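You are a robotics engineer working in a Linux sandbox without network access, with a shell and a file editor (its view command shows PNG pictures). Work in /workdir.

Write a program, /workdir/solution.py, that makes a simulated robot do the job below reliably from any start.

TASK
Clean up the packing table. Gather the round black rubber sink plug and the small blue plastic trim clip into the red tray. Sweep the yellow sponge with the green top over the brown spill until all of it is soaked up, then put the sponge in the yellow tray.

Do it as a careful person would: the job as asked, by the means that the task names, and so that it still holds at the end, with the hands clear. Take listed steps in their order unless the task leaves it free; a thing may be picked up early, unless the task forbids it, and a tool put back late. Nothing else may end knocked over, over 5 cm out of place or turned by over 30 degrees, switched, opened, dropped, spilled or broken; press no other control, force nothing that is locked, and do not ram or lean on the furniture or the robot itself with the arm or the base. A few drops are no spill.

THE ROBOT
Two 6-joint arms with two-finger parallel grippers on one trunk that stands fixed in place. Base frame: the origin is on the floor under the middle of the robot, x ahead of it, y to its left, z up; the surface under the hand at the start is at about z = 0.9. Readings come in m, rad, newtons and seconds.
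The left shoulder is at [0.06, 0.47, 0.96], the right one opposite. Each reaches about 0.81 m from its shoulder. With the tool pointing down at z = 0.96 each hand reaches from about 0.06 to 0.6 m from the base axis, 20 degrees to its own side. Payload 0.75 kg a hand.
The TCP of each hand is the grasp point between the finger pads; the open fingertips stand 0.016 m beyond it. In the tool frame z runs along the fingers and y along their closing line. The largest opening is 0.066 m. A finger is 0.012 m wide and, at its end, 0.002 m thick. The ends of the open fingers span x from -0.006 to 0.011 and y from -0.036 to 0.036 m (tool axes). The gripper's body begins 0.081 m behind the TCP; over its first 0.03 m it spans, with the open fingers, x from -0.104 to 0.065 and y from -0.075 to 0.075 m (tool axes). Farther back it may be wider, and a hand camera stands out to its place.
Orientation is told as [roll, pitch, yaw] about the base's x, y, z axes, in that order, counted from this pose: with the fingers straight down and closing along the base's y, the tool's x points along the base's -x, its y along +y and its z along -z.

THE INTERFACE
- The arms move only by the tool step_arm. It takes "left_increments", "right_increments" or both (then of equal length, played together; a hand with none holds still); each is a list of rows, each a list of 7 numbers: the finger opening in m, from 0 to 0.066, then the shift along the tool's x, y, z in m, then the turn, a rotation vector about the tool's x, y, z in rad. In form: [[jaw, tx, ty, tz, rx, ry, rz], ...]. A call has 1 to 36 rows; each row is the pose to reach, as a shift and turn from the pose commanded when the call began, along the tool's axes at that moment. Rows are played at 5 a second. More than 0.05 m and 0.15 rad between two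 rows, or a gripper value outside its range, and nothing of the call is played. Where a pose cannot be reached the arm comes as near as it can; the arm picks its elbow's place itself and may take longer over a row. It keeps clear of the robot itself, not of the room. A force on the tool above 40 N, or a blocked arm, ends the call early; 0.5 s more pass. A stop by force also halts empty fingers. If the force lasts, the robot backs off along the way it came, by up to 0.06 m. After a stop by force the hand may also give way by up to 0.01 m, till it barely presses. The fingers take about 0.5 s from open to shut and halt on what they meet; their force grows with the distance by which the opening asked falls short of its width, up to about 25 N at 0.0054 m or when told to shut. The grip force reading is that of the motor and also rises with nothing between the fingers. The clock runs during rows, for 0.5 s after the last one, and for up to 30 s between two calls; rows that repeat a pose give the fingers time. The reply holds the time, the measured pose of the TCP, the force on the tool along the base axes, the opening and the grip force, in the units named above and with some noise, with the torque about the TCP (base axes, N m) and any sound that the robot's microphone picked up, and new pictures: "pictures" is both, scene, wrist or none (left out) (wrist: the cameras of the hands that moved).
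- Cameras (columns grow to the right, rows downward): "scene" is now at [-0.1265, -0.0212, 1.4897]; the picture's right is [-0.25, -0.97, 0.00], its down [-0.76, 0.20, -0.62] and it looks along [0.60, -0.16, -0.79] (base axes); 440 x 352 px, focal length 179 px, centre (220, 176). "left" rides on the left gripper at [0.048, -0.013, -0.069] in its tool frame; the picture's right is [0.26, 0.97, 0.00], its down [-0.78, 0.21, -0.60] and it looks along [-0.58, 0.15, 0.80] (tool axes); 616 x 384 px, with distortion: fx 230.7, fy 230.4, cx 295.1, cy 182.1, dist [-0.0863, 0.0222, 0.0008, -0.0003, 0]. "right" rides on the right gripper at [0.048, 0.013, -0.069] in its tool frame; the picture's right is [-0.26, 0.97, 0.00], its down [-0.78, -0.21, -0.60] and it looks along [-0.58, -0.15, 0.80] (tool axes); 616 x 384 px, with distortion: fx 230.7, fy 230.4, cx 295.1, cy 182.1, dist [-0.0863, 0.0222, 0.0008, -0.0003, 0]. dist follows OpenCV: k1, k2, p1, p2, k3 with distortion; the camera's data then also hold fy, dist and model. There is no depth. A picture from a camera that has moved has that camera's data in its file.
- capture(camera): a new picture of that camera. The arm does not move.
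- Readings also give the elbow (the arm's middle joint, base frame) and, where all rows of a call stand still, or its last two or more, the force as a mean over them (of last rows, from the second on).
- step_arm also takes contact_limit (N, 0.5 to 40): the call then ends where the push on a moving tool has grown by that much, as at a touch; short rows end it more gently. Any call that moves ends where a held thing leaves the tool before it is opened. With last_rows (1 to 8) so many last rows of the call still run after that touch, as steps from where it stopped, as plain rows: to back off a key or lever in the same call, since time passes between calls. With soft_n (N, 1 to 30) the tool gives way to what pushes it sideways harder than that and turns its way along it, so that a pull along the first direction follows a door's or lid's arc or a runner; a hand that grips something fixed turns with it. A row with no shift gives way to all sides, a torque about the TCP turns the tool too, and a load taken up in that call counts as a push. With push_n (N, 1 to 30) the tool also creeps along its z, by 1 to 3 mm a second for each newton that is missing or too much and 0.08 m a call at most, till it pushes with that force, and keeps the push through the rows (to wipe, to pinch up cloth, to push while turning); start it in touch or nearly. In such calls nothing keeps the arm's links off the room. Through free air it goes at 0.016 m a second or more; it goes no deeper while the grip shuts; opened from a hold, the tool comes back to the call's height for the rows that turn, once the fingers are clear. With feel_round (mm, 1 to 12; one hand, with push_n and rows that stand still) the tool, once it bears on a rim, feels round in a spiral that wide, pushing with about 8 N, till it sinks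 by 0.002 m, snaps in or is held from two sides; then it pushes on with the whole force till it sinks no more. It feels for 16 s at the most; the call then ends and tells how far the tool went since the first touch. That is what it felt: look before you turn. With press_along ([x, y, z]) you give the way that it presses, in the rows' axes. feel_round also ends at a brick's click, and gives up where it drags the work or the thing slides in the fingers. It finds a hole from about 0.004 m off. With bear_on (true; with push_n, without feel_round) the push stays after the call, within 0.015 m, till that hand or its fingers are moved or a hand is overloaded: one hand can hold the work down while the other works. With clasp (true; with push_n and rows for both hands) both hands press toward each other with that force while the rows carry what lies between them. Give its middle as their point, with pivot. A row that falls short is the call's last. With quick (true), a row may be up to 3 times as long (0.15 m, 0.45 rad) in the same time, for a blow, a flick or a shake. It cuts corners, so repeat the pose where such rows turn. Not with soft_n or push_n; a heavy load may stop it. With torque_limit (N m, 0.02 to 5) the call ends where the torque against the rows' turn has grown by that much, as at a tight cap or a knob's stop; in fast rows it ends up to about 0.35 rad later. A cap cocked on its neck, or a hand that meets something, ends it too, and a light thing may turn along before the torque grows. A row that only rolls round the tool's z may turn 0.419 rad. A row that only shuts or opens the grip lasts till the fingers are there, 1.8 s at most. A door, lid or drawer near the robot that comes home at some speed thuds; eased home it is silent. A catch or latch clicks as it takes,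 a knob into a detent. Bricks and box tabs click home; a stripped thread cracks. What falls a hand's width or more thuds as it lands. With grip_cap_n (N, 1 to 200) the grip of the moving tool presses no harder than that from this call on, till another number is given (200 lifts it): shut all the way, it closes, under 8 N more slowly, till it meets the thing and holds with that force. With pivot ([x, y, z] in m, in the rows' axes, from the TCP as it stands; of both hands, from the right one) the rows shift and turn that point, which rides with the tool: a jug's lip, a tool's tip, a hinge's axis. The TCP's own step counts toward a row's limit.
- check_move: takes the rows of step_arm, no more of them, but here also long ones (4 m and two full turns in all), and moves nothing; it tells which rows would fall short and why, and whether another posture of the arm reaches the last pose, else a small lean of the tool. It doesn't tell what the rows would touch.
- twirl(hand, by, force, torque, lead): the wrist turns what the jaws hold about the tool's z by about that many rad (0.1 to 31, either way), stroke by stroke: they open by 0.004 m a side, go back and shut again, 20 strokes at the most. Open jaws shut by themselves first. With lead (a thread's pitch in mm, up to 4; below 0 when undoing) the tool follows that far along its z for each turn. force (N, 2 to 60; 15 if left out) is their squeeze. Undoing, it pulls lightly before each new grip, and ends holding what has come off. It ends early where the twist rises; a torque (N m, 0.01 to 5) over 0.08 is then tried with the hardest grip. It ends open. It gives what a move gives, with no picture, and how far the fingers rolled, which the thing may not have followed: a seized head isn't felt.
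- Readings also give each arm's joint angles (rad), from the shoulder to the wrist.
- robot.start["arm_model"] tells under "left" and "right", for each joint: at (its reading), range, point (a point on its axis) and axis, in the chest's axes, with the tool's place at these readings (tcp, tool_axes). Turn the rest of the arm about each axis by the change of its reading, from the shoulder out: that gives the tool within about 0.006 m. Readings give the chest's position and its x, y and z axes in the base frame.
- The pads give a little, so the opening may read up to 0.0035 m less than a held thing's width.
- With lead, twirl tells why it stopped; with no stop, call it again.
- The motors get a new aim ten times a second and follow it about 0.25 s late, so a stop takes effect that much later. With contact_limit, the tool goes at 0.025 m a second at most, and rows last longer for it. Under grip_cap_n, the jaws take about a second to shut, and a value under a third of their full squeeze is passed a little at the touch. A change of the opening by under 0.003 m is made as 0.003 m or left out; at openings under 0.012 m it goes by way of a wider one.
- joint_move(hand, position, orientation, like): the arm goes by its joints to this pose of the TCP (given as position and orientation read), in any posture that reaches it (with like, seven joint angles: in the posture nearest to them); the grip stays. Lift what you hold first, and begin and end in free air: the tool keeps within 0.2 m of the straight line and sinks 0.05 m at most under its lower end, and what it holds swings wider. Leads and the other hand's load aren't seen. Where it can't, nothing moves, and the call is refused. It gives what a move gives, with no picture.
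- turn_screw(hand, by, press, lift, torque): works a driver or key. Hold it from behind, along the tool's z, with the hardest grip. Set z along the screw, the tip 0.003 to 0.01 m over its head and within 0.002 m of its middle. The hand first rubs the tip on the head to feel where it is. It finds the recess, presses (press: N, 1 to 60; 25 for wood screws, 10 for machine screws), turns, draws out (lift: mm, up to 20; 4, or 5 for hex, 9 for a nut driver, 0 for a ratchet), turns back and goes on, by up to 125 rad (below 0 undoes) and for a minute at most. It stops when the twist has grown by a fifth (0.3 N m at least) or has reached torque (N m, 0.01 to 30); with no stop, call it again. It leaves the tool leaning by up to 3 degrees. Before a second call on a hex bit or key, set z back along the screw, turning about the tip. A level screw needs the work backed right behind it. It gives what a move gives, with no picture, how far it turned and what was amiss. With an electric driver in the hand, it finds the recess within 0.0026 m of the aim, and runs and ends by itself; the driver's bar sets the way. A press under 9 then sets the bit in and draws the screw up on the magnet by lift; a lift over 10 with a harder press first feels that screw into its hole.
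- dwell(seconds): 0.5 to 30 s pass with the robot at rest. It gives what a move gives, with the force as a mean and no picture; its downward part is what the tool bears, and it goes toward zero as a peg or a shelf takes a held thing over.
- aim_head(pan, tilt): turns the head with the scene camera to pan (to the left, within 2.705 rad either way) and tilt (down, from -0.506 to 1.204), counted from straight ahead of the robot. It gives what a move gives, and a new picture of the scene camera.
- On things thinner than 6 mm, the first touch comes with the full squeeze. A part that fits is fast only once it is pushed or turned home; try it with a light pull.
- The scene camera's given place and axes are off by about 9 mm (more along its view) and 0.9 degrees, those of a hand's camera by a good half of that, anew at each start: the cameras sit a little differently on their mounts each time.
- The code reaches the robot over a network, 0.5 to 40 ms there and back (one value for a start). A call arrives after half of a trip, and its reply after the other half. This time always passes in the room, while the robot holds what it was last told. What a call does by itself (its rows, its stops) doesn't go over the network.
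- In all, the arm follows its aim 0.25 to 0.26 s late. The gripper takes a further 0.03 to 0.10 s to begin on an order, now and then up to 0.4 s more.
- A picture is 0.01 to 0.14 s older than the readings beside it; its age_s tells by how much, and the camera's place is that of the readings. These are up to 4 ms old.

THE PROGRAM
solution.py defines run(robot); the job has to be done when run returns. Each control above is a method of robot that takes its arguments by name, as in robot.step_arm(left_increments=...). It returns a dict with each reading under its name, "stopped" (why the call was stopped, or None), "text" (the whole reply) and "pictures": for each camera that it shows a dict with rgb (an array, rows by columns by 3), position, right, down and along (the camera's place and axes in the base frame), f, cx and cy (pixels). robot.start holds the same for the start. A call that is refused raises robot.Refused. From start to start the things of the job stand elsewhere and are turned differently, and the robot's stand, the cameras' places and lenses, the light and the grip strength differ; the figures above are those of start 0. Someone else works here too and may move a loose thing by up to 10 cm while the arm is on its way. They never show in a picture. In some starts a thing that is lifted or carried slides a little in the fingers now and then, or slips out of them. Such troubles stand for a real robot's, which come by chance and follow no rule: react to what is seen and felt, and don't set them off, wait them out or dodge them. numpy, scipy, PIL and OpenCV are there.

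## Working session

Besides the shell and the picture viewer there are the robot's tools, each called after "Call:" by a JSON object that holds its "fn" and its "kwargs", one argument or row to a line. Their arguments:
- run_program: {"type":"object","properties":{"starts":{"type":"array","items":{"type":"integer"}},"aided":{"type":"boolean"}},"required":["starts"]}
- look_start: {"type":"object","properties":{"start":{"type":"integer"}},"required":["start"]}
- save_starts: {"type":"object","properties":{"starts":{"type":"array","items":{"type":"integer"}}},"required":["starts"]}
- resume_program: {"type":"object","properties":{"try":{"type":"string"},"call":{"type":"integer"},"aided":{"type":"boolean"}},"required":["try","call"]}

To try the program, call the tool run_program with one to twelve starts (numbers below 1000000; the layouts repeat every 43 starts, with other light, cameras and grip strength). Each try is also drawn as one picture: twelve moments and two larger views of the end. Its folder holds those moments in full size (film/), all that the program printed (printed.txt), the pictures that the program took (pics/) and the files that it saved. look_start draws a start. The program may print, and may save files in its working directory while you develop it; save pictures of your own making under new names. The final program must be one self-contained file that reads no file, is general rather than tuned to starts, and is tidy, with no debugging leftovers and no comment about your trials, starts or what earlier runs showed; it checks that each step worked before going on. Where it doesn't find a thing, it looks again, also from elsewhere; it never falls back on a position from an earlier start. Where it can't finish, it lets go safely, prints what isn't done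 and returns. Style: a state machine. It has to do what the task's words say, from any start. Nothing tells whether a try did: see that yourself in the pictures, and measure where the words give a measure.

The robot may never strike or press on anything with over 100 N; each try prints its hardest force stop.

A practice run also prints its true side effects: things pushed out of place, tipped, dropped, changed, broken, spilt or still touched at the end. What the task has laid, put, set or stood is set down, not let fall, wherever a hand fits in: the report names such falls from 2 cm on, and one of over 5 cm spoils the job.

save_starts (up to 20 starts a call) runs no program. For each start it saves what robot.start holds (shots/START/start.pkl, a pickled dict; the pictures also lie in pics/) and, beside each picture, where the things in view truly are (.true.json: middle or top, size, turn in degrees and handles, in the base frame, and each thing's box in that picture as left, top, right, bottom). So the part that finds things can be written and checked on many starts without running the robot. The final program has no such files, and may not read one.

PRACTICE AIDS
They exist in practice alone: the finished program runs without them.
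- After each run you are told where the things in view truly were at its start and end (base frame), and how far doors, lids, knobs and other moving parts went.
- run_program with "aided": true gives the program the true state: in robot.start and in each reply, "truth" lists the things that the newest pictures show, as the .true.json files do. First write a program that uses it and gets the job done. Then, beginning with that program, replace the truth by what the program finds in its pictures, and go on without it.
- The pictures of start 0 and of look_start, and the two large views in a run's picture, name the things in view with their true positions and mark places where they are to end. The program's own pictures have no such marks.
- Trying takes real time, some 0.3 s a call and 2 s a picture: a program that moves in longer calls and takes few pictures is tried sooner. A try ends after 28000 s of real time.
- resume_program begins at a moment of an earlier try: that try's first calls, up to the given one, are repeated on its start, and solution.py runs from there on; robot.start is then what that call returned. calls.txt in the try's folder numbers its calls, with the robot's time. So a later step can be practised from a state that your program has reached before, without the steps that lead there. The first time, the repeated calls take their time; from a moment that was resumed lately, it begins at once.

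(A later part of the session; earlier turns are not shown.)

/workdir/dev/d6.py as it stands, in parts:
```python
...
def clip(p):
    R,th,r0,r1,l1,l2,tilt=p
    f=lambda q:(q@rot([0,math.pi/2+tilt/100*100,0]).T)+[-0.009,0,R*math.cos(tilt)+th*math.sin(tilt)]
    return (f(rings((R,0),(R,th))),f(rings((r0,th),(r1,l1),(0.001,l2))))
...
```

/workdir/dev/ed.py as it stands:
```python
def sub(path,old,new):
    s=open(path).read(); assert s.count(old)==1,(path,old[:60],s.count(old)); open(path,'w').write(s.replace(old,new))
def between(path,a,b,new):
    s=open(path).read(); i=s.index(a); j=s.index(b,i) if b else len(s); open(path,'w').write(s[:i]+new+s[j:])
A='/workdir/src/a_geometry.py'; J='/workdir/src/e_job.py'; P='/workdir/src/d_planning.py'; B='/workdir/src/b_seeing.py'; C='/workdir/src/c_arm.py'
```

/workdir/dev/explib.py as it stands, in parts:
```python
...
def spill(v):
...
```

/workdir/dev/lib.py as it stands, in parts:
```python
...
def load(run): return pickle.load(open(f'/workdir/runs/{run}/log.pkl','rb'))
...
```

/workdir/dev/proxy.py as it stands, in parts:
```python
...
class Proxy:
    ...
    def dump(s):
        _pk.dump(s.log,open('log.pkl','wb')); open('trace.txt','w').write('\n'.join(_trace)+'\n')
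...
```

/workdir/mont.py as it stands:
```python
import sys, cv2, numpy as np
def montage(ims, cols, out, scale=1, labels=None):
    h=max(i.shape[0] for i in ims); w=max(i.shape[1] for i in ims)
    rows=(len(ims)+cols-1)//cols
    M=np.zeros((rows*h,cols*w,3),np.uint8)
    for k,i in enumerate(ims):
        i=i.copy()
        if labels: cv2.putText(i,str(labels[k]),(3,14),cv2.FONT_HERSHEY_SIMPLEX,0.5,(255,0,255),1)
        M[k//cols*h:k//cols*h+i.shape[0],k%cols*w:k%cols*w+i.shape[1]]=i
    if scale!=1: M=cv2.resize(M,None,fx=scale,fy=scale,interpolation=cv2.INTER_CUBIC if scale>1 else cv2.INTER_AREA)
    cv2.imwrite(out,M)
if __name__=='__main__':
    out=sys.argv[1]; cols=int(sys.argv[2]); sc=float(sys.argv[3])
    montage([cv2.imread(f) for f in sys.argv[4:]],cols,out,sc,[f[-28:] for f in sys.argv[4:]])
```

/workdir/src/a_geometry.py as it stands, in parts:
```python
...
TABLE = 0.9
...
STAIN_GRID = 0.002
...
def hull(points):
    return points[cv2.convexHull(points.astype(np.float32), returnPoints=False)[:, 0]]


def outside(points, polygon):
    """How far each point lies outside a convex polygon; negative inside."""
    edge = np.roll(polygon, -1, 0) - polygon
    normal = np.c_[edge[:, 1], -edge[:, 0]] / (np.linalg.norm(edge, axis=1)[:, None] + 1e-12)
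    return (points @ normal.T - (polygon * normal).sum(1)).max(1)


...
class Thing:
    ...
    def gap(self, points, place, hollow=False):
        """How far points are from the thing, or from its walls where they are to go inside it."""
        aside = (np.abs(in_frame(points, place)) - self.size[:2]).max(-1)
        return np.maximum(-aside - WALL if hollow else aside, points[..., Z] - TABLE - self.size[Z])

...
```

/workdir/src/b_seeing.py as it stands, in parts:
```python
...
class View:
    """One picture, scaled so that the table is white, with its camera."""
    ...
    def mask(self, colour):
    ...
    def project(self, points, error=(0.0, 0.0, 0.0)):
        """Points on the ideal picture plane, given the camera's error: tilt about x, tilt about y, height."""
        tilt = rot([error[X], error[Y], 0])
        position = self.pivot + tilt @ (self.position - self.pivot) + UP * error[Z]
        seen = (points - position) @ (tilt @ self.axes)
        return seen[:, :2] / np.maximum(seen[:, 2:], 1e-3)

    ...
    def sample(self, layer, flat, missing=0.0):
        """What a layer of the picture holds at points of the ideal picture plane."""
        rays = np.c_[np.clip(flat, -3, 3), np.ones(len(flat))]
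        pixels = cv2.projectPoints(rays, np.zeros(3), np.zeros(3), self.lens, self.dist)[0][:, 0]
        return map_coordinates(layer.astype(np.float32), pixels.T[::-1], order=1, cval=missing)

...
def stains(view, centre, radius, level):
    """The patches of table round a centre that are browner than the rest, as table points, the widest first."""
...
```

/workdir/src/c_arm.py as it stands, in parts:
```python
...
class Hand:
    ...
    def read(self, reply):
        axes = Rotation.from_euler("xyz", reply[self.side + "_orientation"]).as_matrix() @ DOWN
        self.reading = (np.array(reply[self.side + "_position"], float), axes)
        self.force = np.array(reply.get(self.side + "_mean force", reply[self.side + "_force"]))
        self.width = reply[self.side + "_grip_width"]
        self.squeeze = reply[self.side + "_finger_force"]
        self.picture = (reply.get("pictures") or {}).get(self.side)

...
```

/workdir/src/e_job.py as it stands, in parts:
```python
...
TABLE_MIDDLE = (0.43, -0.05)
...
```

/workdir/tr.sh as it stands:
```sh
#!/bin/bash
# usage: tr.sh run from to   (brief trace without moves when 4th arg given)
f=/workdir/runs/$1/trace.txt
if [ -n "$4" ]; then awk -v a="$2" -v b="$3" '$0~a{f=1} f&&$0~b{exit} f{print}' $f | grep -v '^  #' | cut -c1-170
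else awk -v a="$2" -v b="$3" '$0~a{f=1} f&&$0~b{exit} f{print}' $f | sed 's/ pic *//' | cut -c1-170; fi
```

View /workdir/runs/041_start86/film.png

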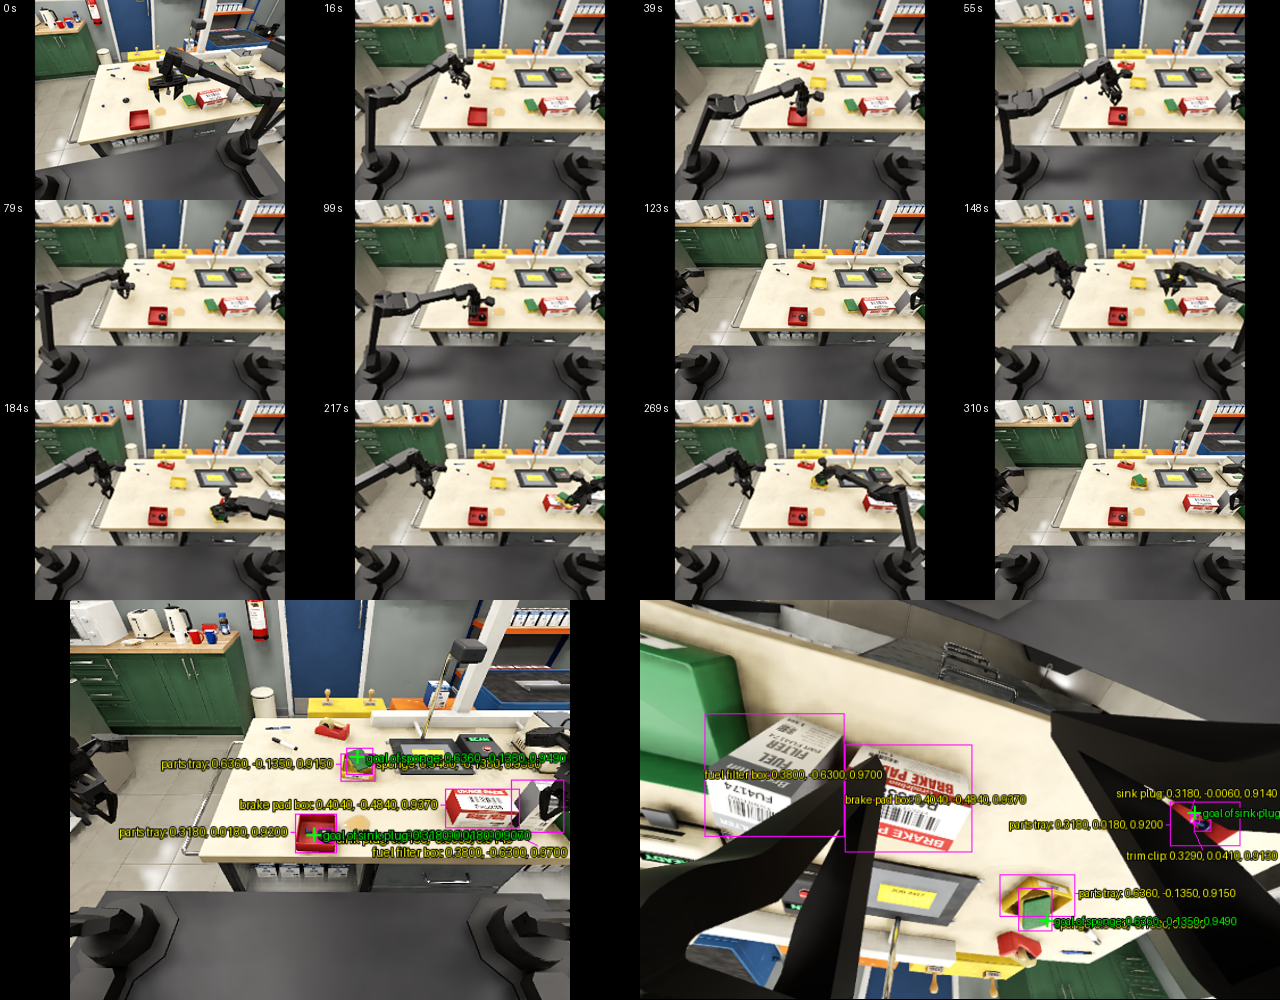

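```bash
cd /workdir && ./tr.sh 041_start86 'STATE FIND_TRAY' 'STATE FIND_SPONGE' | cut -c1-170; ./tr.sh 041_start86 'STATE WIPE' 'STATE LEAVE' | cut -c1-150; grep head runs/041_start86/trace.txt | head -3 | cut -c1-400; for s in 87 90 93 95 101; do grep '  spill' runs/041_start$s/trace.txt | tr '\n' ' '; echo; done
```

```text
STATE FIND_TRAY
  #62 r t=108.4 n=19 p=[0.5451, -0.183, 1.0718] o=[0.009, -0.396, 0.532] F=[-19.28, -12.35, -10.44] w=0.0659 ff=0.1
    calibrate right 3 [-0.0067 -0.0084  0.0046] 0.0004
    fit yellow tray [ 0.6467 -0.1349  2.9422] err [ 0.1 -3.7] 0.0055 match 0.79 misfit 0.17 shown 0.92 belied 0.07
    see yellow tray  [ 0.6467 -0.1349  2.9422] twist [ 0.1 -3.7  0. ] rise 0.0055
  #63 r t=110.5 n=7 p=[0.5862, -0.1684, 0.9832] o=[0.046, -0.466, 0.499] F=[4.49, 3.33, 6.59] w=0.0659 ff=0.0
    calibrate right 4 [-0.0067 -0.0084  0.0046] 0.0004
    fit yellow tray [ 0.647  -0.1348  2.9479] err [-0.7 -1. ] -0.0023 match 0.68 misfit 0.28 shown 0.88 belied 0.08
    see yellow tray  [ 0.647  -0.1348  2.9479] twist [-0.6 -4.7  0. ] rise 0.0031
  #64 l t=113.4 n=11 p=[0.3324, 0.2658, 1.0881] o=[0.021, 0.042, -1.0] F=[10.69, -8.79, 4.51] w=0.0659 ff=0.1
    fit yellow tray [ 0.6359 -0.139   1.4062] err [ 0.1 -1.1] -0.002 match 0.96 misfit 0.16 shown 0.87 belied 0.13
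    see yellow tray  [ 0.6359 -0.139   1.4062] twist [-1.3 -0.7 -0. ] rise 0.0009
STATE MAP_SPILL
  #65 l t=116.6 n=13 p=[0.2217, 0.4691, 1.1174] o=[0.019, 0.026, -0.499] F=[7.93, -1.69, 5.78] w=0.0659 ff=0.1
  #66 r t=121.5 n=22 p=[0.224, -0.4716, 1.1371] o=[0.07, 0.058, 0.503] F=[8.9, 0.66, 8.05] w=0.0659 ff=0.0
    calibrate right 5 [-0.0066 -0.0082  0.0044] 0.0003
  #67 aim_head {'pan': 0.0, 'tilt': 0.8}
    spill None [ 0.3918 -0.2782] [0.13  0.042] 821
  #68 l t=128.6 n=27 p=[0.3357, -0.1482, 0.997] o=[0.019, -0.785, -1.166] F=[-6.3, 16.6, -0.2] w=0.0659 ff=0.0
    spill left [ 0.3801 -0.3178] [0.15  0.096] 573
  #69 l t=133.0 n=19 p=[0.3334, 0.2666, 1.0912] o=[0.002, 0.049, -0.999] F=[10.34, -9.1, 5.09] w=0.0659 ff=0.0
  #70 r t=135.7 n=11 p=[0.3622, -0.3269, 1.0627] o=[0.056, 0.068, 0.452] F=[-11.59, -5.75, -6.67] w=0.0659 ff=0.1
    spill right [ 0.3443 -0.3521] [0.046 0.15 ] 566
STATE WIPE
    choose: slack 0.0350 room 0.0000 cost 0.0263
  #107 r t=187.5 n=11 p=[0.2727, -0.4082, 0.9569] o=[-0.014, -0.426, -0.394] F=[-1.4, 2.3, 8.3] w=0.0474 ff=4.6
  #108 r t=188.4 n=2 p=[0.2748, -0.4083, 0.9366] o=[-0.033, -0.421, -0.394] F=[-1.6, 2.2, 8.2] w=0.0474 ff=4.4
  #109 r t=189.8 n=2 p=[0.2754, -0.408, 0.9274] o=[-0.018, -0.424, -0.4] F=[-0.1, 0.4, 7.4] w=0.0464 ff=5.1
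  #110 r t=190.7 n=2 p=[0.2753, -0.4081, 0.9272] o=[-0.018, -0.424, -0.4] F=[-0.5, -0.04, 7.13] w=0.0464 ff=5.4
  #111 r t=191.7 n=2 p=[0.2759, -0.4082, 0.9261] o=[-0.012, -0.424, -0.403] F=[-1.3, 1.5, 10.5] w=0.0464 ff=5.7
  #112 r t=193.7 n=5 p=[0.3172, -0.3146, 0.9221] o=[-0.026, -0.428, -0.391] F=[-1.1, -1.6, 1.7] w=0.0474 ff=6.4stopped in row 5 (right hand): the held
  #113 r t=194.5 n=1 p=[0.3172, -0.3146, 0.9222] o=[-0.026, -0.428, -0.391] F=[-1.17, -0.55, 1.58] w=0.0474 ff=5.6
  #114 r t=196.0 n=5 p=[0.3431, -0.3241, 0.9232] o=[-0.024, -0.419, -0.398] F=[-11.4, -6.3, 1.4] w=0.0474 ff=5.2
  #115 r t=197.7 n=6 p=[0.3199, -0.3089, 0.9231] o=[-0.026, -0.424, -0.398] F=[12.2, 6.3, 3.1] w=0.0474 ff=5.3
  #116 r t=198.8 n=3 p=[0.3301, -0.2798, 0.9242] o=[-0.028, -0.422, -0.396] F=[-7.7, -11.3, 1.3] w=0.0474 ff=5.7
  #117 r t=200.9 n=8 p=[0.375, -0.2993, 0.9234] o=[-0.026, -0.422, -0.396] F=[-13.1, -5.7, 2.9] w=0.0474 ff=6.0
  #118 r t=203.1 n=8 p=[0.3338, -0.2757, 0.9232] o=[-0.028, -0.427, -0.394] F=[11.9, 7.4, 2.3] w=0.0474 ff=5.3
  #119 r t=204.2 n=3 p=[0.3285, -0.2786, 0.9552] o=[-0.052, -0.414, -0.389] F=[0.9, -1.2, -9.9] w=0.0474 ff=4.5
STATE CHECK_SPILL
  #120 r t=207.9 n=16 p=[0.3773, -0.4938, 0.9991] o=[0.035, -0.428, 0.59] F=[-10.18, 5.98, -2.74] w=0.0474 ff=5.3
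    ahead 0.010134042931171781 0.04777622068279917
  #121 l t=212.4 n=20 p=[0.3287, -0.1782, 0.9875] o=[0.008, -0.895, -1.185] F=[1.7, -3.9, 7.2] w=0.0659 ff=0.0
    remains 0 
  #122 l t=217.0 n=20 p=[0.3349, 0.2667, 1.0891] o=[-0.002, 0.051, -0.993] F=[10.96, -9.68, 4.73] w=0.0659 ff=0.1
STATE STOW_SPONGE
  #123 l t=218.3 n=4 p=[0.3348, 0.267, 1.089] o=[-0.003, 0.052, -0.991] F=[10.67, -9.24, 4.29] w=0.0659 ff=0.2
    fit yellow tray [ 0.6385 -0.1405  2.9744] err [ 0.2 -0.5] -0.0006 match 0.98 misfit 0.19 shown 0.87 belied 0.12
    see yellow tray  [ 0.6385 -0.1405  2.9744] twist [-1.1 -1.2 -0. ] rise 0.0003
    watched [  -5.025     9.3397 3132.1291]
    choose: slack 0.0350 room 0.0012 cost 0.0028
  #124 r t=222.8 n=19 p=[0.6299, -0.1527, 0.997] o=[0.03, -0.658, 0.206] F=[-21.4, -14.2, -3.4] w=0.0474 ff=4.8
    ahead 0.004728137513689938 0.04287463254674247
  #125 l t=223.6 n=1 p=[0.3346, 0.2679, 1.0894] o=[-0.003, 0.054, -0.991] F=[8.03, -6.96, 2.47] w=0.0659 ff=0.1
    fit yellow tray [ 0.6385 -0.1401  2.9754] err [-0.  -0.1] -0.0008 match 0.99 misfit 0.25 shown 0.82 belied 0.14
    see yellow tray  [ 0.6385 -0.1401  2.9754] twist [-1.2 -1.3 -0. ] rise -0.0005
    watched [  -4.998     9.8085 3133.1384]
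    choose: slack 0.0350 room 0.0015 cost 0.0026
  #126 r t=225.0 n=4 p=[0.6363, -0.1503, 0.9787] o=[0.014, -0.595, 0.457] F=[-27.6, -14.2, -6.4] w=0.0474 ff=4.4
  #127 r t=226.1 n=3 p=[0.6385, -0.1544, 0.9638] o=[0.021, -0.6, 0.456] F=[10.97, 7.07, 4.81] w=0.0474 ff=4.6
  #128 r t=227.2 n=3 p=[0.6382, -0.1547, 0.9594] o=[0.021, -0.597, 0.458] F=[10.66, 6.67, 6.39] w=0.0474 ff=5.4
  #129 r t=228.4 n=3 p=[0.6385, -0.1558, 0.9544] o=[0.012, -0.6, 0.463] F=[8.12, 3.66, 6.9] w=0.0474 ff=4.7
  #130 r t=229.5 n=3 p=[0.637, -0.1553, 0.9443] o=[0.017, -0.592, 0.461] F=[5.86, 2.75, 6.82] w=0.0474 ff=5.0
  #131 r t=230.6 n=3 p=[0.6368, -0.1551, 0.9413] o=[0.017, -0.592, 0.461] F=[5.55, 2.95, 7.1] w=0.0474 ff=5.2
  #132 r t=231.7 n=3 p=[0.6367, -0.1546, 0.9358] o=[0.017, -0.59, 0.461] F=[6.83, 3.35, 7.2] w=0.0474 ff=4.8
    lowered, off [-0.0007 -0.0001 -0.001   0.0027  0.0017 -0.0002]
  #133 r t=232.6 n=2 p=[0.6382, -0.1537, 0.9306] o=[0.023, -0.585, 0.453] F=[-22.5, -11.8, -0.5] w=0.0474 ff=5.5
  #134 r t=234.0 n=3 p=[0.6382, -0.1535, 0.9287] o=[0.015, -0.58, 0.457] F=[-23.75, -13.14, -1.38] w=0.0659 ff=0.1
  #135 r t=234.7 n=1 p=[0.6382, -0.1535, 0.9286] o=[0.015, -0.58, 0.457] F=[-22.4, -12.45, -1.39] w=0.0659 ff=0.1
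    fit sponge [ 0.6532 -0.1452  0.4476] err [ 0.3 16. ] -0.0154 match 0.87 misfit 0.59 shown 0.72 belied 0.02
    lie [ 0.649  -0.1451  0.9464] [-0.2763  0.0054] tilt 16.0
  #3 aim_head {'pan': 0.0, 'tilt': 0.8}
    head {'red tray': array([0.3123, 0.0146, 0.    ]), 'yellow tray': array([ 0.6229, -0.1347,  1.3963]), 'sponge': array([ 0.3956, -0.3097,  0.1745]), 'sink plug': array([0.4969, 0.0881, 0.    ]), 'brake pad box': array([ 0.3718, -0.4512,  1.5708])}
  #67 aim_head {'pan': 0.0, 'tilt': 0.8}
    spill None [ 0.3914 -0.0657] [0.072 0.092] 1212     spill left [ 0.417  -0.0686] [0.076 0.098] 1229     spill right [ 0.423  -0.0531] [0.08 0.1 ] 1217 
    spill None [ 0.4301 -0.0984] [0.07  0.078] 1101     spill left [ 0.4189 -0.1045] [0.068 0.078] 998     spill right [ 0.4185 -0.1079] [0.064 0.078] 996 
    spill None [ 0.3847 -0.1213] [0.08  0.096] 1343     spill left [ 0.3715 -0.1246] [0.078 0.102] 1277     spill right [ 0.3774 -0.1002] [0.074 0.098] 1178 
    spill None [ 0.4973 -0.1124] [0.07  0.078] 1133     spill left [ 0.4753 -0.1196] [0.07  0.082] 1087     spill right [ 0.4692 -0.1091] [0.068 0.08 ] 1050 
    spill None [ 0.362  -0.1004] [0.072 0.078] 1157     spill left [ 0.3774 -0.1064] [0.068 0.078] 1080     spill right [ 0.3798 -0.1091] [0.068 0.078] 1052 
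```

```bash
cd /workdir && cat > tmp/t5.py <<'EOF'
exec(open('/workdir/dev/lib.py').read())
log=load('041_start86'); ims=[]
for i,c,centre,rad in ((67,'scene',(0.43,-0.05),0.25),(68,'left',(0.39,-0.28),0.12),(70,'right',(0.38,-0.31),0.12)):
    p=log[i][2]['pictures'][c]; v=View(p); im=np.ascontiguousarray(p['rgb'][...,::-1]); raw=im.copy()
    for k,patch in enumerate(stains(v,np.array(centre),rad,0.1)[:4]):
        fl=v.project(np.c_[patch,np.full(len(patch),TABLE)]); px=cv2.projectPoints(np.c_[fl,np.ones(len(fl))],np.zeros(3),np.zeros(3),v.lens,v.dist)[0][:,0].round().astype(int)
        im[px[:,1].clip(0,im.shape[0]-1),px[:,0].clip(0,im.shape[1]-1)]=[(255,0,0),(255,0,255),(255,255,0),(0,255,0)][k]; print(i,k,patch.mean(0),len(patch))
    if c=='scene': raw,im=(cv2.resize(x[120:250,120:328],(616,384),interpolation=cv2.INTER_NEAREST) for x in (raw,im))
    ims+=[raw,im]
montage(ims,2,'/workdir/tmp/a.png',1,['']*6)
EOF
python3 tmp/t5.py
```

```text
67 0 [ 0.3124 -0.036 ] 2414
67 1 [ 0.5901 -0.1673] 2770
67 2 [ 0.3918 -0.2782] 821
67 3 [ 0.6266 -0.2724] 420
68 0 [ 0.3588 -0.2935] 425
68 1 [ 0.4193 -0.2993] 157
68 2 [ 0.376  -0.3039] 82
68 3 [ 0.4522 -0.2877] 56
70 0 [ 0.3215 -0.346 ] 594
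70 1 [ 0.4229 -0.3589] 113
```

View /workdir/tmp/a.png

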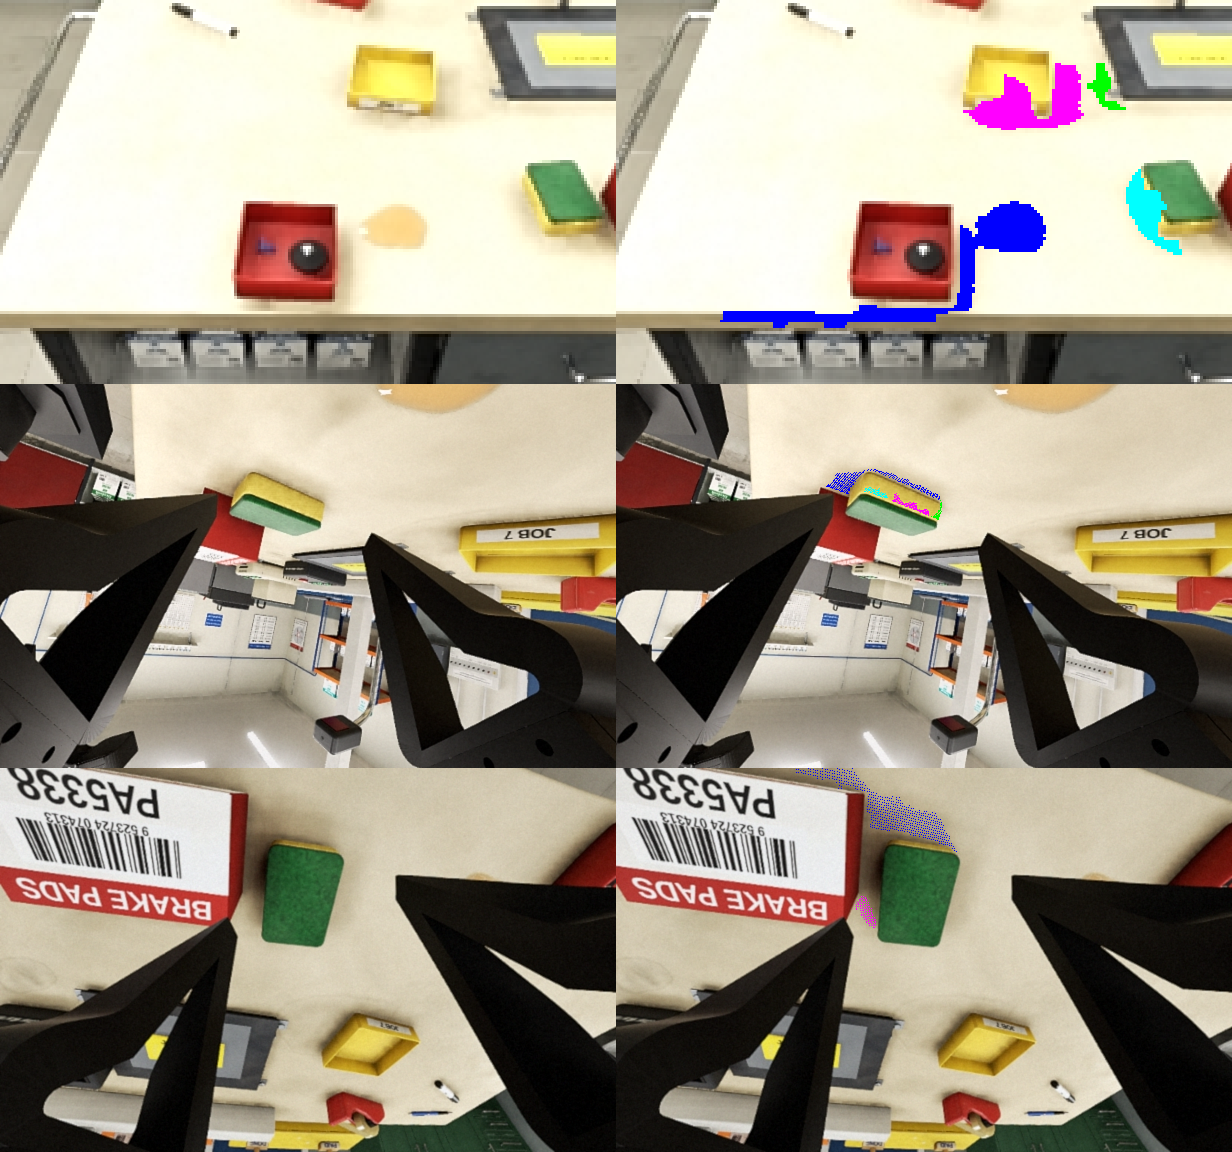

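```bash
cd /workdir && cat > dev/spilldata.py <<'EOF'
exec(open('/workdir/dev/lib.py').read())
import re,os
data=[]
for d in sorted(glob.glob('/workdir/runs/0[2-9]*_start*')):
    if not os.path.exists(d+'/trace.txt'): continue
    t=open(d+'/trace.txt').read().splitlines()
    if not any('STATE MAP_SPILL' in l for l in t): continue
    log=load(d.split('/')[-1]); state=None; ref=None; calls=[]
    for l in t:
        if l.startswith('STATE'): state=l.split()[1]
        m=re.match(r'  #(\d+) ',l)
        if m: calls.append((int(m[1]),state))
        m=re.match(r'    spill (\w+) \[\s*(\S+)\s+(\S+?)\s*\]',l)
        if m and m[1]=='left': ref=np.array([float(m[2]),float(m[3])])
    if d.endswith('041_start86'): ref=np.array([0.365,-0.115])
    if ref is None: print('no ref',d); continue
    wiped=False
    for i,state in calls:
        wiped|=state=='WIPE' and not d.endswith('041_start86')
        for c,p in (log[i][2].get('pictures') or {}).items():
            if c=='scene' or state in('MAP_SPILL','CHECK_SPILL','FIND_SPONGE'):
                if state=='WIPE' or (c!='scene' and log[i][2][c+'_grip_width']<0.064): continue
                data.append(dict(run=d.split('/')[-1],call=i,cam=c,state=state,ref=ref,wiped=wiped,pic=p))
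pickle.dump(data,open('/workdir/tmp/spill.pkl','wb')); print(len(data),len({x['run'] for x in data}),Counter((x['cam'],x['wiped']) for x in data))
EOF
python3 dev/spilldata.py; cat > tmp/t6.py <<'EOF'
exec(open('/workdir/dev/lib.py').read())
data=pickle.load(open('/workdir/tmp/spill.pkl','rb'))
W=600; ims={c:np.full((W,W,3),255,np.uint8) for c in('scene','hand')}
def px(v,pts):
    flat=v.project(np.c_[pts,np.full(len(pts),TABLE)]); return np.c_[tuple(v.sample(c,flat) for c in cv2.split(v.image))]
rng=np.random.default_rng(0)
for layer in (0,1):
  for x in data:
    if x['wiped'] or x['state'] not in('MAP_SPILL',): continue
    v=View(x['pic']); im=ims['scene' if x['cam']=='scene' else 'hand']
    for patch in stains(v,np.array((0.43,-0.08)),0.25,0.06):
        near=np.linalg.norm(patch-x['ref'],axis=1)
        if layer==1: pts=patch[near<0.018]; col=(0,0,255)
        else: pts=patch[near>0.09]; col=(160,160,160)
        if not len(pts): continue
        c=px(v,pts[rng.integers(0,len(pts),min(len(pts),150))]); c=c[c.min(1)>0.05]
        u=((c[:,0]-0.4)/0.8*W).astype(int).clip(0,W-1); w=(W-((c[:,0]-c[:,2])/c[:,0])/0.6*W).astype(int).clip(0,W-1); im[w,u]=col
for im in ims.values():
    for r in np.arange(0.4,1.2,0.1): cv2.putText(im,'%.1f'%r,(int((r-.4)/.8*W),W-3),0,0.4,(0,0,0))
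    for b in np.arange(0.1,0.6,0.1): cv2.putText(im,'%.1f'%b,(0,int(W-b/.6*W)),0,0.4,(0,0,0))
cv2.imwrite('/workdir/tmp/a.png',np.hstack(list(ims.values())))
EOF
python3 tmp/t6.py
```

```text
379 32 Counter({('right', True): 117, ('right', False): 116, ('scene', False): 73, ('left', False): 33, ('left', True): 31, ('scene', True): 9})
```

View /workdir/tmp/a.png

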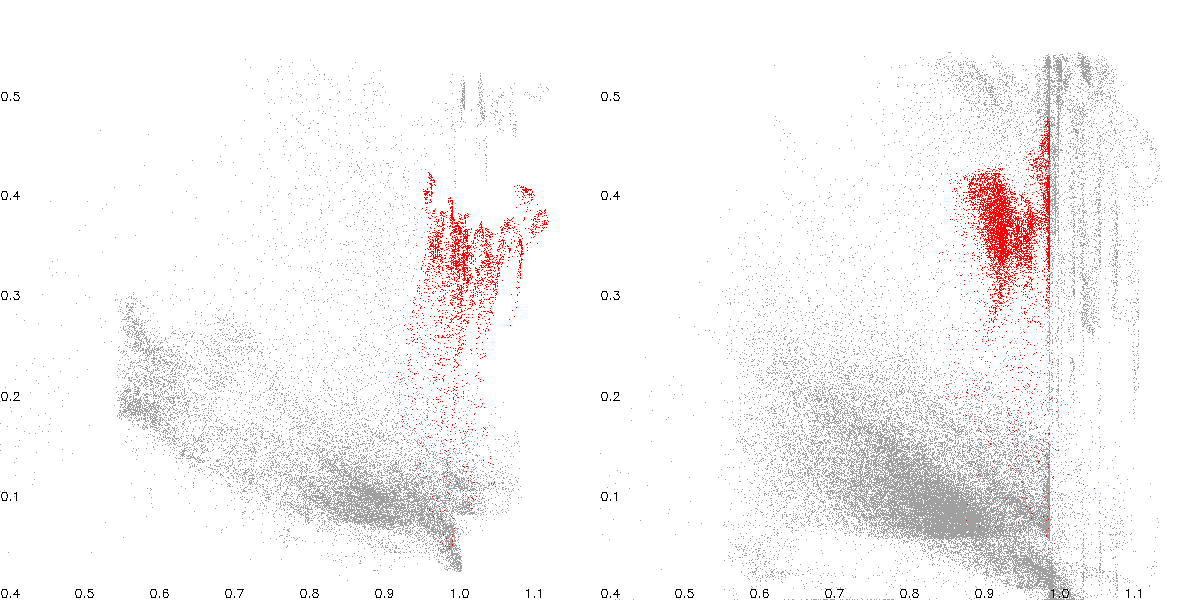

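```bash
cd /workdir && sed -e 's|u=((c\[:,0\]-0.4)/0.8\*W).astype(int).clip(0,W-1); w=(W-((c\[:,0\]-c\[:,2\])/c\[:,0\])/0.6\*W)|u=(((c[:,1]-c[:,2])/(c[:,0]-c[:,2]+1e-6)-0.4)/0.8*W).astype(int).clip(0,W-1); w=(W-((c[:,0]-c[:,2])/c[:,0]-0.4*(1-c[:,0]))/0.6*W)|' tmp/t6.py > tmp/t7.py && python3 tmp/t7.py
```

```text
(no output)
```

View /workdir/tmp/a.png

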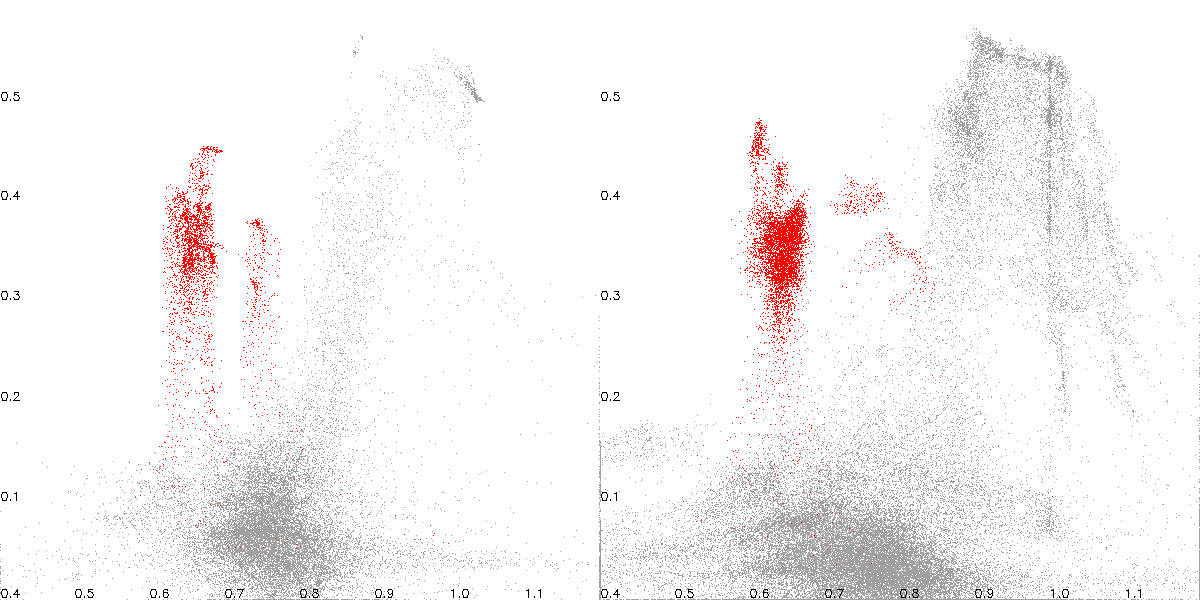

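```bash
cd /workdir && python3 - <<'EOF'
exec(open('/workdir/dev/ed.py').read())
between(B,'def stains(','@dataclass\nclass Lie','''def stains(view, centre, radius, level):
    """The brown patches of table round a centre, each as its table points with their tint and their hue."""
    steps = np.arange(-radius, radius, STAIN_GRID)
    grid = np.stack(np.meshgrid(steps, steps, indexing="ij"), -1).reshape(-1, 2) + centre[:2]
    flat = view.project(np.c_[grid, np.full(len(grid), TABLE)])
    strong = (view.image.min(2) < 0.45 * view.image.max(2)) | (view.image.max(2) < 0.55) | view.mask("red")
    bare = view.sample(cv2.dilate(strong.astype(np.uint8), np.ones((5, 5))), flat, missing=1.0) < 0.5
    if not bare.any():
        return []
    r, g, b = (view.sample(layer, flat) for layer in cv2.split(view.image))
    tint = (r - b) / np.maximum(r, 0.1) - 0.4 * (1 - r)  # A shadow is brown too, but only as far as it is dark.
    tint -= max(np.median(tint[bare]), 0.0)
    hue = (g - b) / np.maximum(r - b, 0.01)
    found = bare & (tint > level) & (hue > 0.45) & (hue < 0.9)
    count, labels = cv2.connectedComponents(found.reshape(len(steps), -1).astype(np.uint8))
    patches = [np.flatnonzero(labels == k) for k in range(1, count)]
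    return [(grid[patch], tint[patch], hue[patch]) for patch in patches if len(patch) >= 4]


def find_spill(view, centre, radius, places):
    """The spill as table points, or None. Tints on and round the things at these places don't count."""
    most, spill = 0.0005, None
    for points, tint, hue in stains(view, centre, radius, 0.16):
        area = ((tint > 0.23) & (hue < 0.82)).sum() * STAIN_GRID ** 2
        clear = all(thing.gap(np.r_[points.mean(0), TABLE], place) > 0.015 for thing, place in places.items())
        if area > most and clear and np.ptp(points, axis=0).max() < 0.16:
            most, spill = area, points
    return spill


def remains_of(view, spill):
    """What is still brown where the spill was, as table points."""
    border = hull(spill)
    patches = [points for points, _, _ in stains(view, spill.mean(0), 0.09, 0.1) if outside(points, border).min() < 0.008]
    return np.vstack([np.empty((0, 2)), *patches])


''')
EOF
cat > tmp/t8.py <<'EOF'
exec(open('/workdir/dev/lib.py').read())
data=pickle.load(open('/workdir/tmp/spill.pkl','rb')); C=Counter(); outl={}
for x in data:
    v=View(x['pic']); best=[]
    for pts,t,h in stains(v,np.array(TABLE_MIDDLE),0.3,0.16):
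        best.append((((t>0.23)&(h<0.82)).sum(),np.linalg.norm(pts.mean(0)-x['ref']),len(pts),np.ptp(pts,axis=0).max(),pts))
    good=[b for b in best if b[1]<0.06]; bad=[b for b in best if b[1]>=0.06 or x['wiped']]
    g=max(good,key=lambda b:b[0]) if good else None; b=max(bad,key=lambda b:b[0]) if bad else None
    if x['state']=='MAP_SPILL' and not x['wiped']:
        if g is None or g[0]<450 or g[3]>0.12: print('weak',x['run'],x['call'],x['cam'],g and g[:4])
        if x['cam']=='left' and g: outl[x['run']]=g[4]
    if b and b[0]>40: print('false',x['run'],x['call'],x['cam'],x['state'],b[:4],b[4].mean(0))
    if x['state']=='CHECK_SPILL' and x['cam']=='left' and x['run'] in outl: C[len(remains_of(v,outl[x['run']]))]+=1
print(C)
EOF
python3 tmp/t8.py | sed 's/np.float64//g;s/np.int64//g' | cut -c1-170 | head -60
```

```text
weak 029_start0 61 right None
false 029_start0 61 right MAP_SPILL ((49), (0.2345328016324174), 152, (0.06000000000000004)) [ 0.6083 -0.1297]
false 029_start0 62 scene MAP_SPILL ((73), (0.1906819529549584), 448, (0.09400000000000008)) [ 0.3803 -0.3016]
false 029_start0 121 left CHECK_SPILL ((111), (0.18220148217661344), 474, (0.07400000000000007)) [ 0.3816 -0.2931]
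false 029_start0 148 right FIND_SPONGE ((87), (0.24029958719198213), 219, (0.04800000000000004)) [ 0.6145 -0.0983]
weak 029_start12 64 right None
false 029_start12 127 right FIND_SPONGE ((70), (0.19112206644008484), 103, (0.05800000000000005)) [ 0.5562 -0.0765]
weak 029_start14 68 right ((0), (0.016807885054342712), 8, (0.010000000000000009))
false 029_start14 131 right FIND_SPONGE ((217), (0.24432407105045567), 222, (0.06800000000000006)) [ 0.6692 -0.2038]
weak 029_start15 67 right None
false 029_start15 131 right FIND_SPONGE ((176), (0.21837720128504245), 263, (0.06800000000000006)) [ 0.586  -0.1665]
weak 029_start16 60 right None
false 029_start16 124 right FIND_SPONGE ((125), (0.27467881537579725), 181, (0.04400000000000004)) [ 0.6327 -0.2002]
weak 029_start17 64 right None
false 029_start17 64 right MAP_SPILL ((191), (0.22313975161837216), 298, (0.08400000000000007)) [ 0.5598 -0.1389]
false 029_start17 66 left MAP_SPILL ((148), (0.21917428217053234), 351, (0.1080000000000001)) [ 0.5861 -0.0691]
weak 030_start14 66 right ((13), (0.023834475497107443), 30, (0.02400000000000002))
false 030_start14 125 right FIND_SPONGE ((236), (0.19603464298512935), 247, (0.07400000000000007)) [ 0.6208 -0.1234]
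weak 030_start18 71 right None
false 030_start18 137 right FIND_SPONGE ((350), (0.19563622004160747), 362, (0.08200000000000007)) [ 0.5594 -0.1248]
weak 030_start19 73 right None
false 030_start19 137 right FIND_SPONGE ((180), (0.20886227821008033), 248, (0.07000000000000006)) [ 0.6134 -0.1017]
weak 030_start2 67 right None
false 030_start2 132 right FIND_SPONGE ((171), (0.1977569797757722), 291, (0.062000000000000055)) [ 0.5728 -0.1426]
weak 030_start3 63 right None
false 030_start3 123 right FIND_SPONGE ((306), (0.22153380808580989), 320, (0.07600000000000007)) [ 0.5928 -0.0866]
weak 030_start4 68 right None
weak 030_start5 69 right None
false 030_start5 71 left MAP_SPILL ((71), (0.19279206822534045), 117, (0.038000000000000034)) [ 0.5282 -0.1704]
false 030_start5 112 left CHECK_SPILL ((424), (0.2600441881181489), 476, (0.09000000000000008)) [ 0.4264 -0.3162]
weak 030_start9 66 right ((243), (0.057292116255968584), 409, (0.05400000000000005))
false 030_start9 126 right FIND_SPONGE ((119), (0.12601499069525915), 121, (0.06400000000000004)) [ 0.6011 -0.1442]
false 031_start43 3 scene SURVEY ((49), (0.19649191876897723), 313, (0.09200000000000008)) [ 0.3949 -0.3062]
weak 031_start43 76 right None
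weak 031_start44 187 right None
false 031_start44 187 right MAP_SPILL ((54), (0.11308014712832597), 141, (0.07800000000000006)) [ 0.5131 -0.1305]
false 031_start44 259 right FIND_SPONGE ((46), (0.15421839027541404), 77, (0.08000000000000006)) [ 0.5537 -0.1423]
false 031_start44 298 right FIND_SPONGE ((194), (0.24609437556912162), 234, (0.08800000000000008)) [ 0.6219 -0.207 ]
weak 031_start45 81 right None
false 031_start45 183 right FIND_SPONGE ((215), (0.21938668002857864), 380, (0.07000000000000006)) [ 0.5955 -0.1241]
weak 031_start46 76 right None
false 031_start46 131 right FIND_SPONGE ((92), (0.23295544970053), 447, (0.11600000000000009)) [ 0.5876 -0.15  ]
false 031_start46 137 right FIND_SPONGE ((163), (0.25589667465561283), 670, (0.12000000000000009)) [ 0.6208 -0.1231]
false 031_start46 143 right FIND_SPONGE ((172), (0.25013025094861413), 631, (0.11800000000000009)) [ 0.615  -0.1226]
false 031_start46 149 right FIND_SPONGE ((190), (0.22392211844477672), 204, (0.07000000000000006)) [ 0.5948 -0.0897]
weak 031_start47 118 right None
false 031_start47 118 right MAP_SPILL ((105), (0.2182323314508817), 232, (0.07200000000000006)) [ 0.5942 -0.2302]
false 031_start47 123 right FIND_SPONGE ((69), (0.21117742168709938), 141, (0.06600000000000006)) [ 0.5709 -0.2474]
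false 031_start47 147 right FIND_SPONGE ((115), (0.01849298148498382), 155, (0.04200000000000002)) [ 0.4284 -0.1173]
false 031_start47 148 right FIND_SPONGE ((279), (0.012406075011205992), 333, (0.054000000000000034)) [ 0.4234 -0.1134]
weak 031_start48 110 right None
false 037_start43 3 scene SURVEY ((46), (0.1950890012479465), 323, (0.09200000000000008)) [ 0.3944 -0.305 ]
weak 037_start43 68 right None
false 037_start43 70 left MAP_SPILL ((49), (0.17775931444369683), 459, (0.08600000000000008)) [ 0.4114 -0.2849]
false 037_start43 227 right FIND_SPONGE ((249), (0.23437410316506735), 274, (0.04800000000000004)) [ 0.6093 -0.1095]
weak 037_start44 117 right None
false 037_start44 117 right MAP_SPILL ((53), (0.07134548961839758), 60, (0.03400000000000003)) [ 0.349  -0.0501]
false 037_start44 256 right FIND_SPONGE ((179), (0.25083881789615975), 214, (0.08600000000000008)) [ 0.6273 -0.2073]
weak 037_start48 103 right None
weak 037_start49 81 right None
```

```bash
cd /workdir && cat > tmp/t9.py <<'EOF'
exec(open('/workdir/dev/lib.py').read())
data=pickle.load(open('/workdir/tmp/spill.pkl','rb')); G=[];Bd=[]
for x in data:
    v=View(x['pic'])
    for pts,t,h in stains(v,np.array(TABLE_MIDDLE),0.3,0.16):
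        core=t>0.23
        if core.sum()<60: continue
        d=np.linalg.norm(pts.mean(0)-x['ref']); row=(np.median(h[core]),((h<0.82)&core).sum(),np.median(t[core]),x['run'],x['call'],x['cam'])
        (G if d<0.05 else Bd).append(row)
print('good',len(G)); [print('  %.2f %d %.2f'%r[:3],*r[3:]) for r in sorted(G,reverse=True)[:10]]
print('bad',len(Bd)); [print('  %.2f %d %.2f'%r[:3],*r[3:]) for r in sorted(Bd)[:22]]
EOF
python3 tmp/t9.py
```

```text
good 170
  0.80 625 0.32 041_start90 71 left
  0.77 1125 0.40 037_start50 83 left
  0.77 911 0.35 037_start43 72 right
  0.75 840 0.34 037_start44 118 scene
  0.75 827 0.35 031_start44 27 scene
  0.75 833 0.35 031_start44 90 scene
  0.75 837 0.34 037_start44 3 scene
  0.75 830 0.35 031_start44 43 scene
  0.75 838 0.35 031_start44 188 scene
  0.75 827 0.35 031_start44 74 scene
bad 341
  0.65 243 0.25 030_start9 66 right
  0.66 69 0.26 031_start47 123 right
  0.66 69 0.26 031_start47 147 right
  0.67 172 0.32 030_start18 137 right
  0.67 191 0.30 029_start17 64 right
  0.69 105 0.25 031_start47 118 right
  0.69 104 0.33 041_start95 155 right
  0.71 244 0.30 030_start3 123 right
  0.71 236 0.31 030_start14 125 right
  0.72 201 0.35 030_start14 125 right
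  0.73 76 0.27 041_start87 70 right
  0.73 119 0.32 030_start9 126 right
  0.74 306 0.35 030_start3 123 right
  0.74 583 0.26 041_start95 77 right
  0.75 81 0.34 041_start93 137 right
  0.75 350 0.38 030_start18 137 right
  0.75 190 0.34 031_start46 149 right
  0.75 142 0.34 041_start101 139 right
  0.75 180 0.30 030_start19 137 right
  0.76 216 0.36 041_start93 137 right
  0.76 424 0.49 030_start5 112 left
  0.76 208 0.30 029_start14 131 right
```

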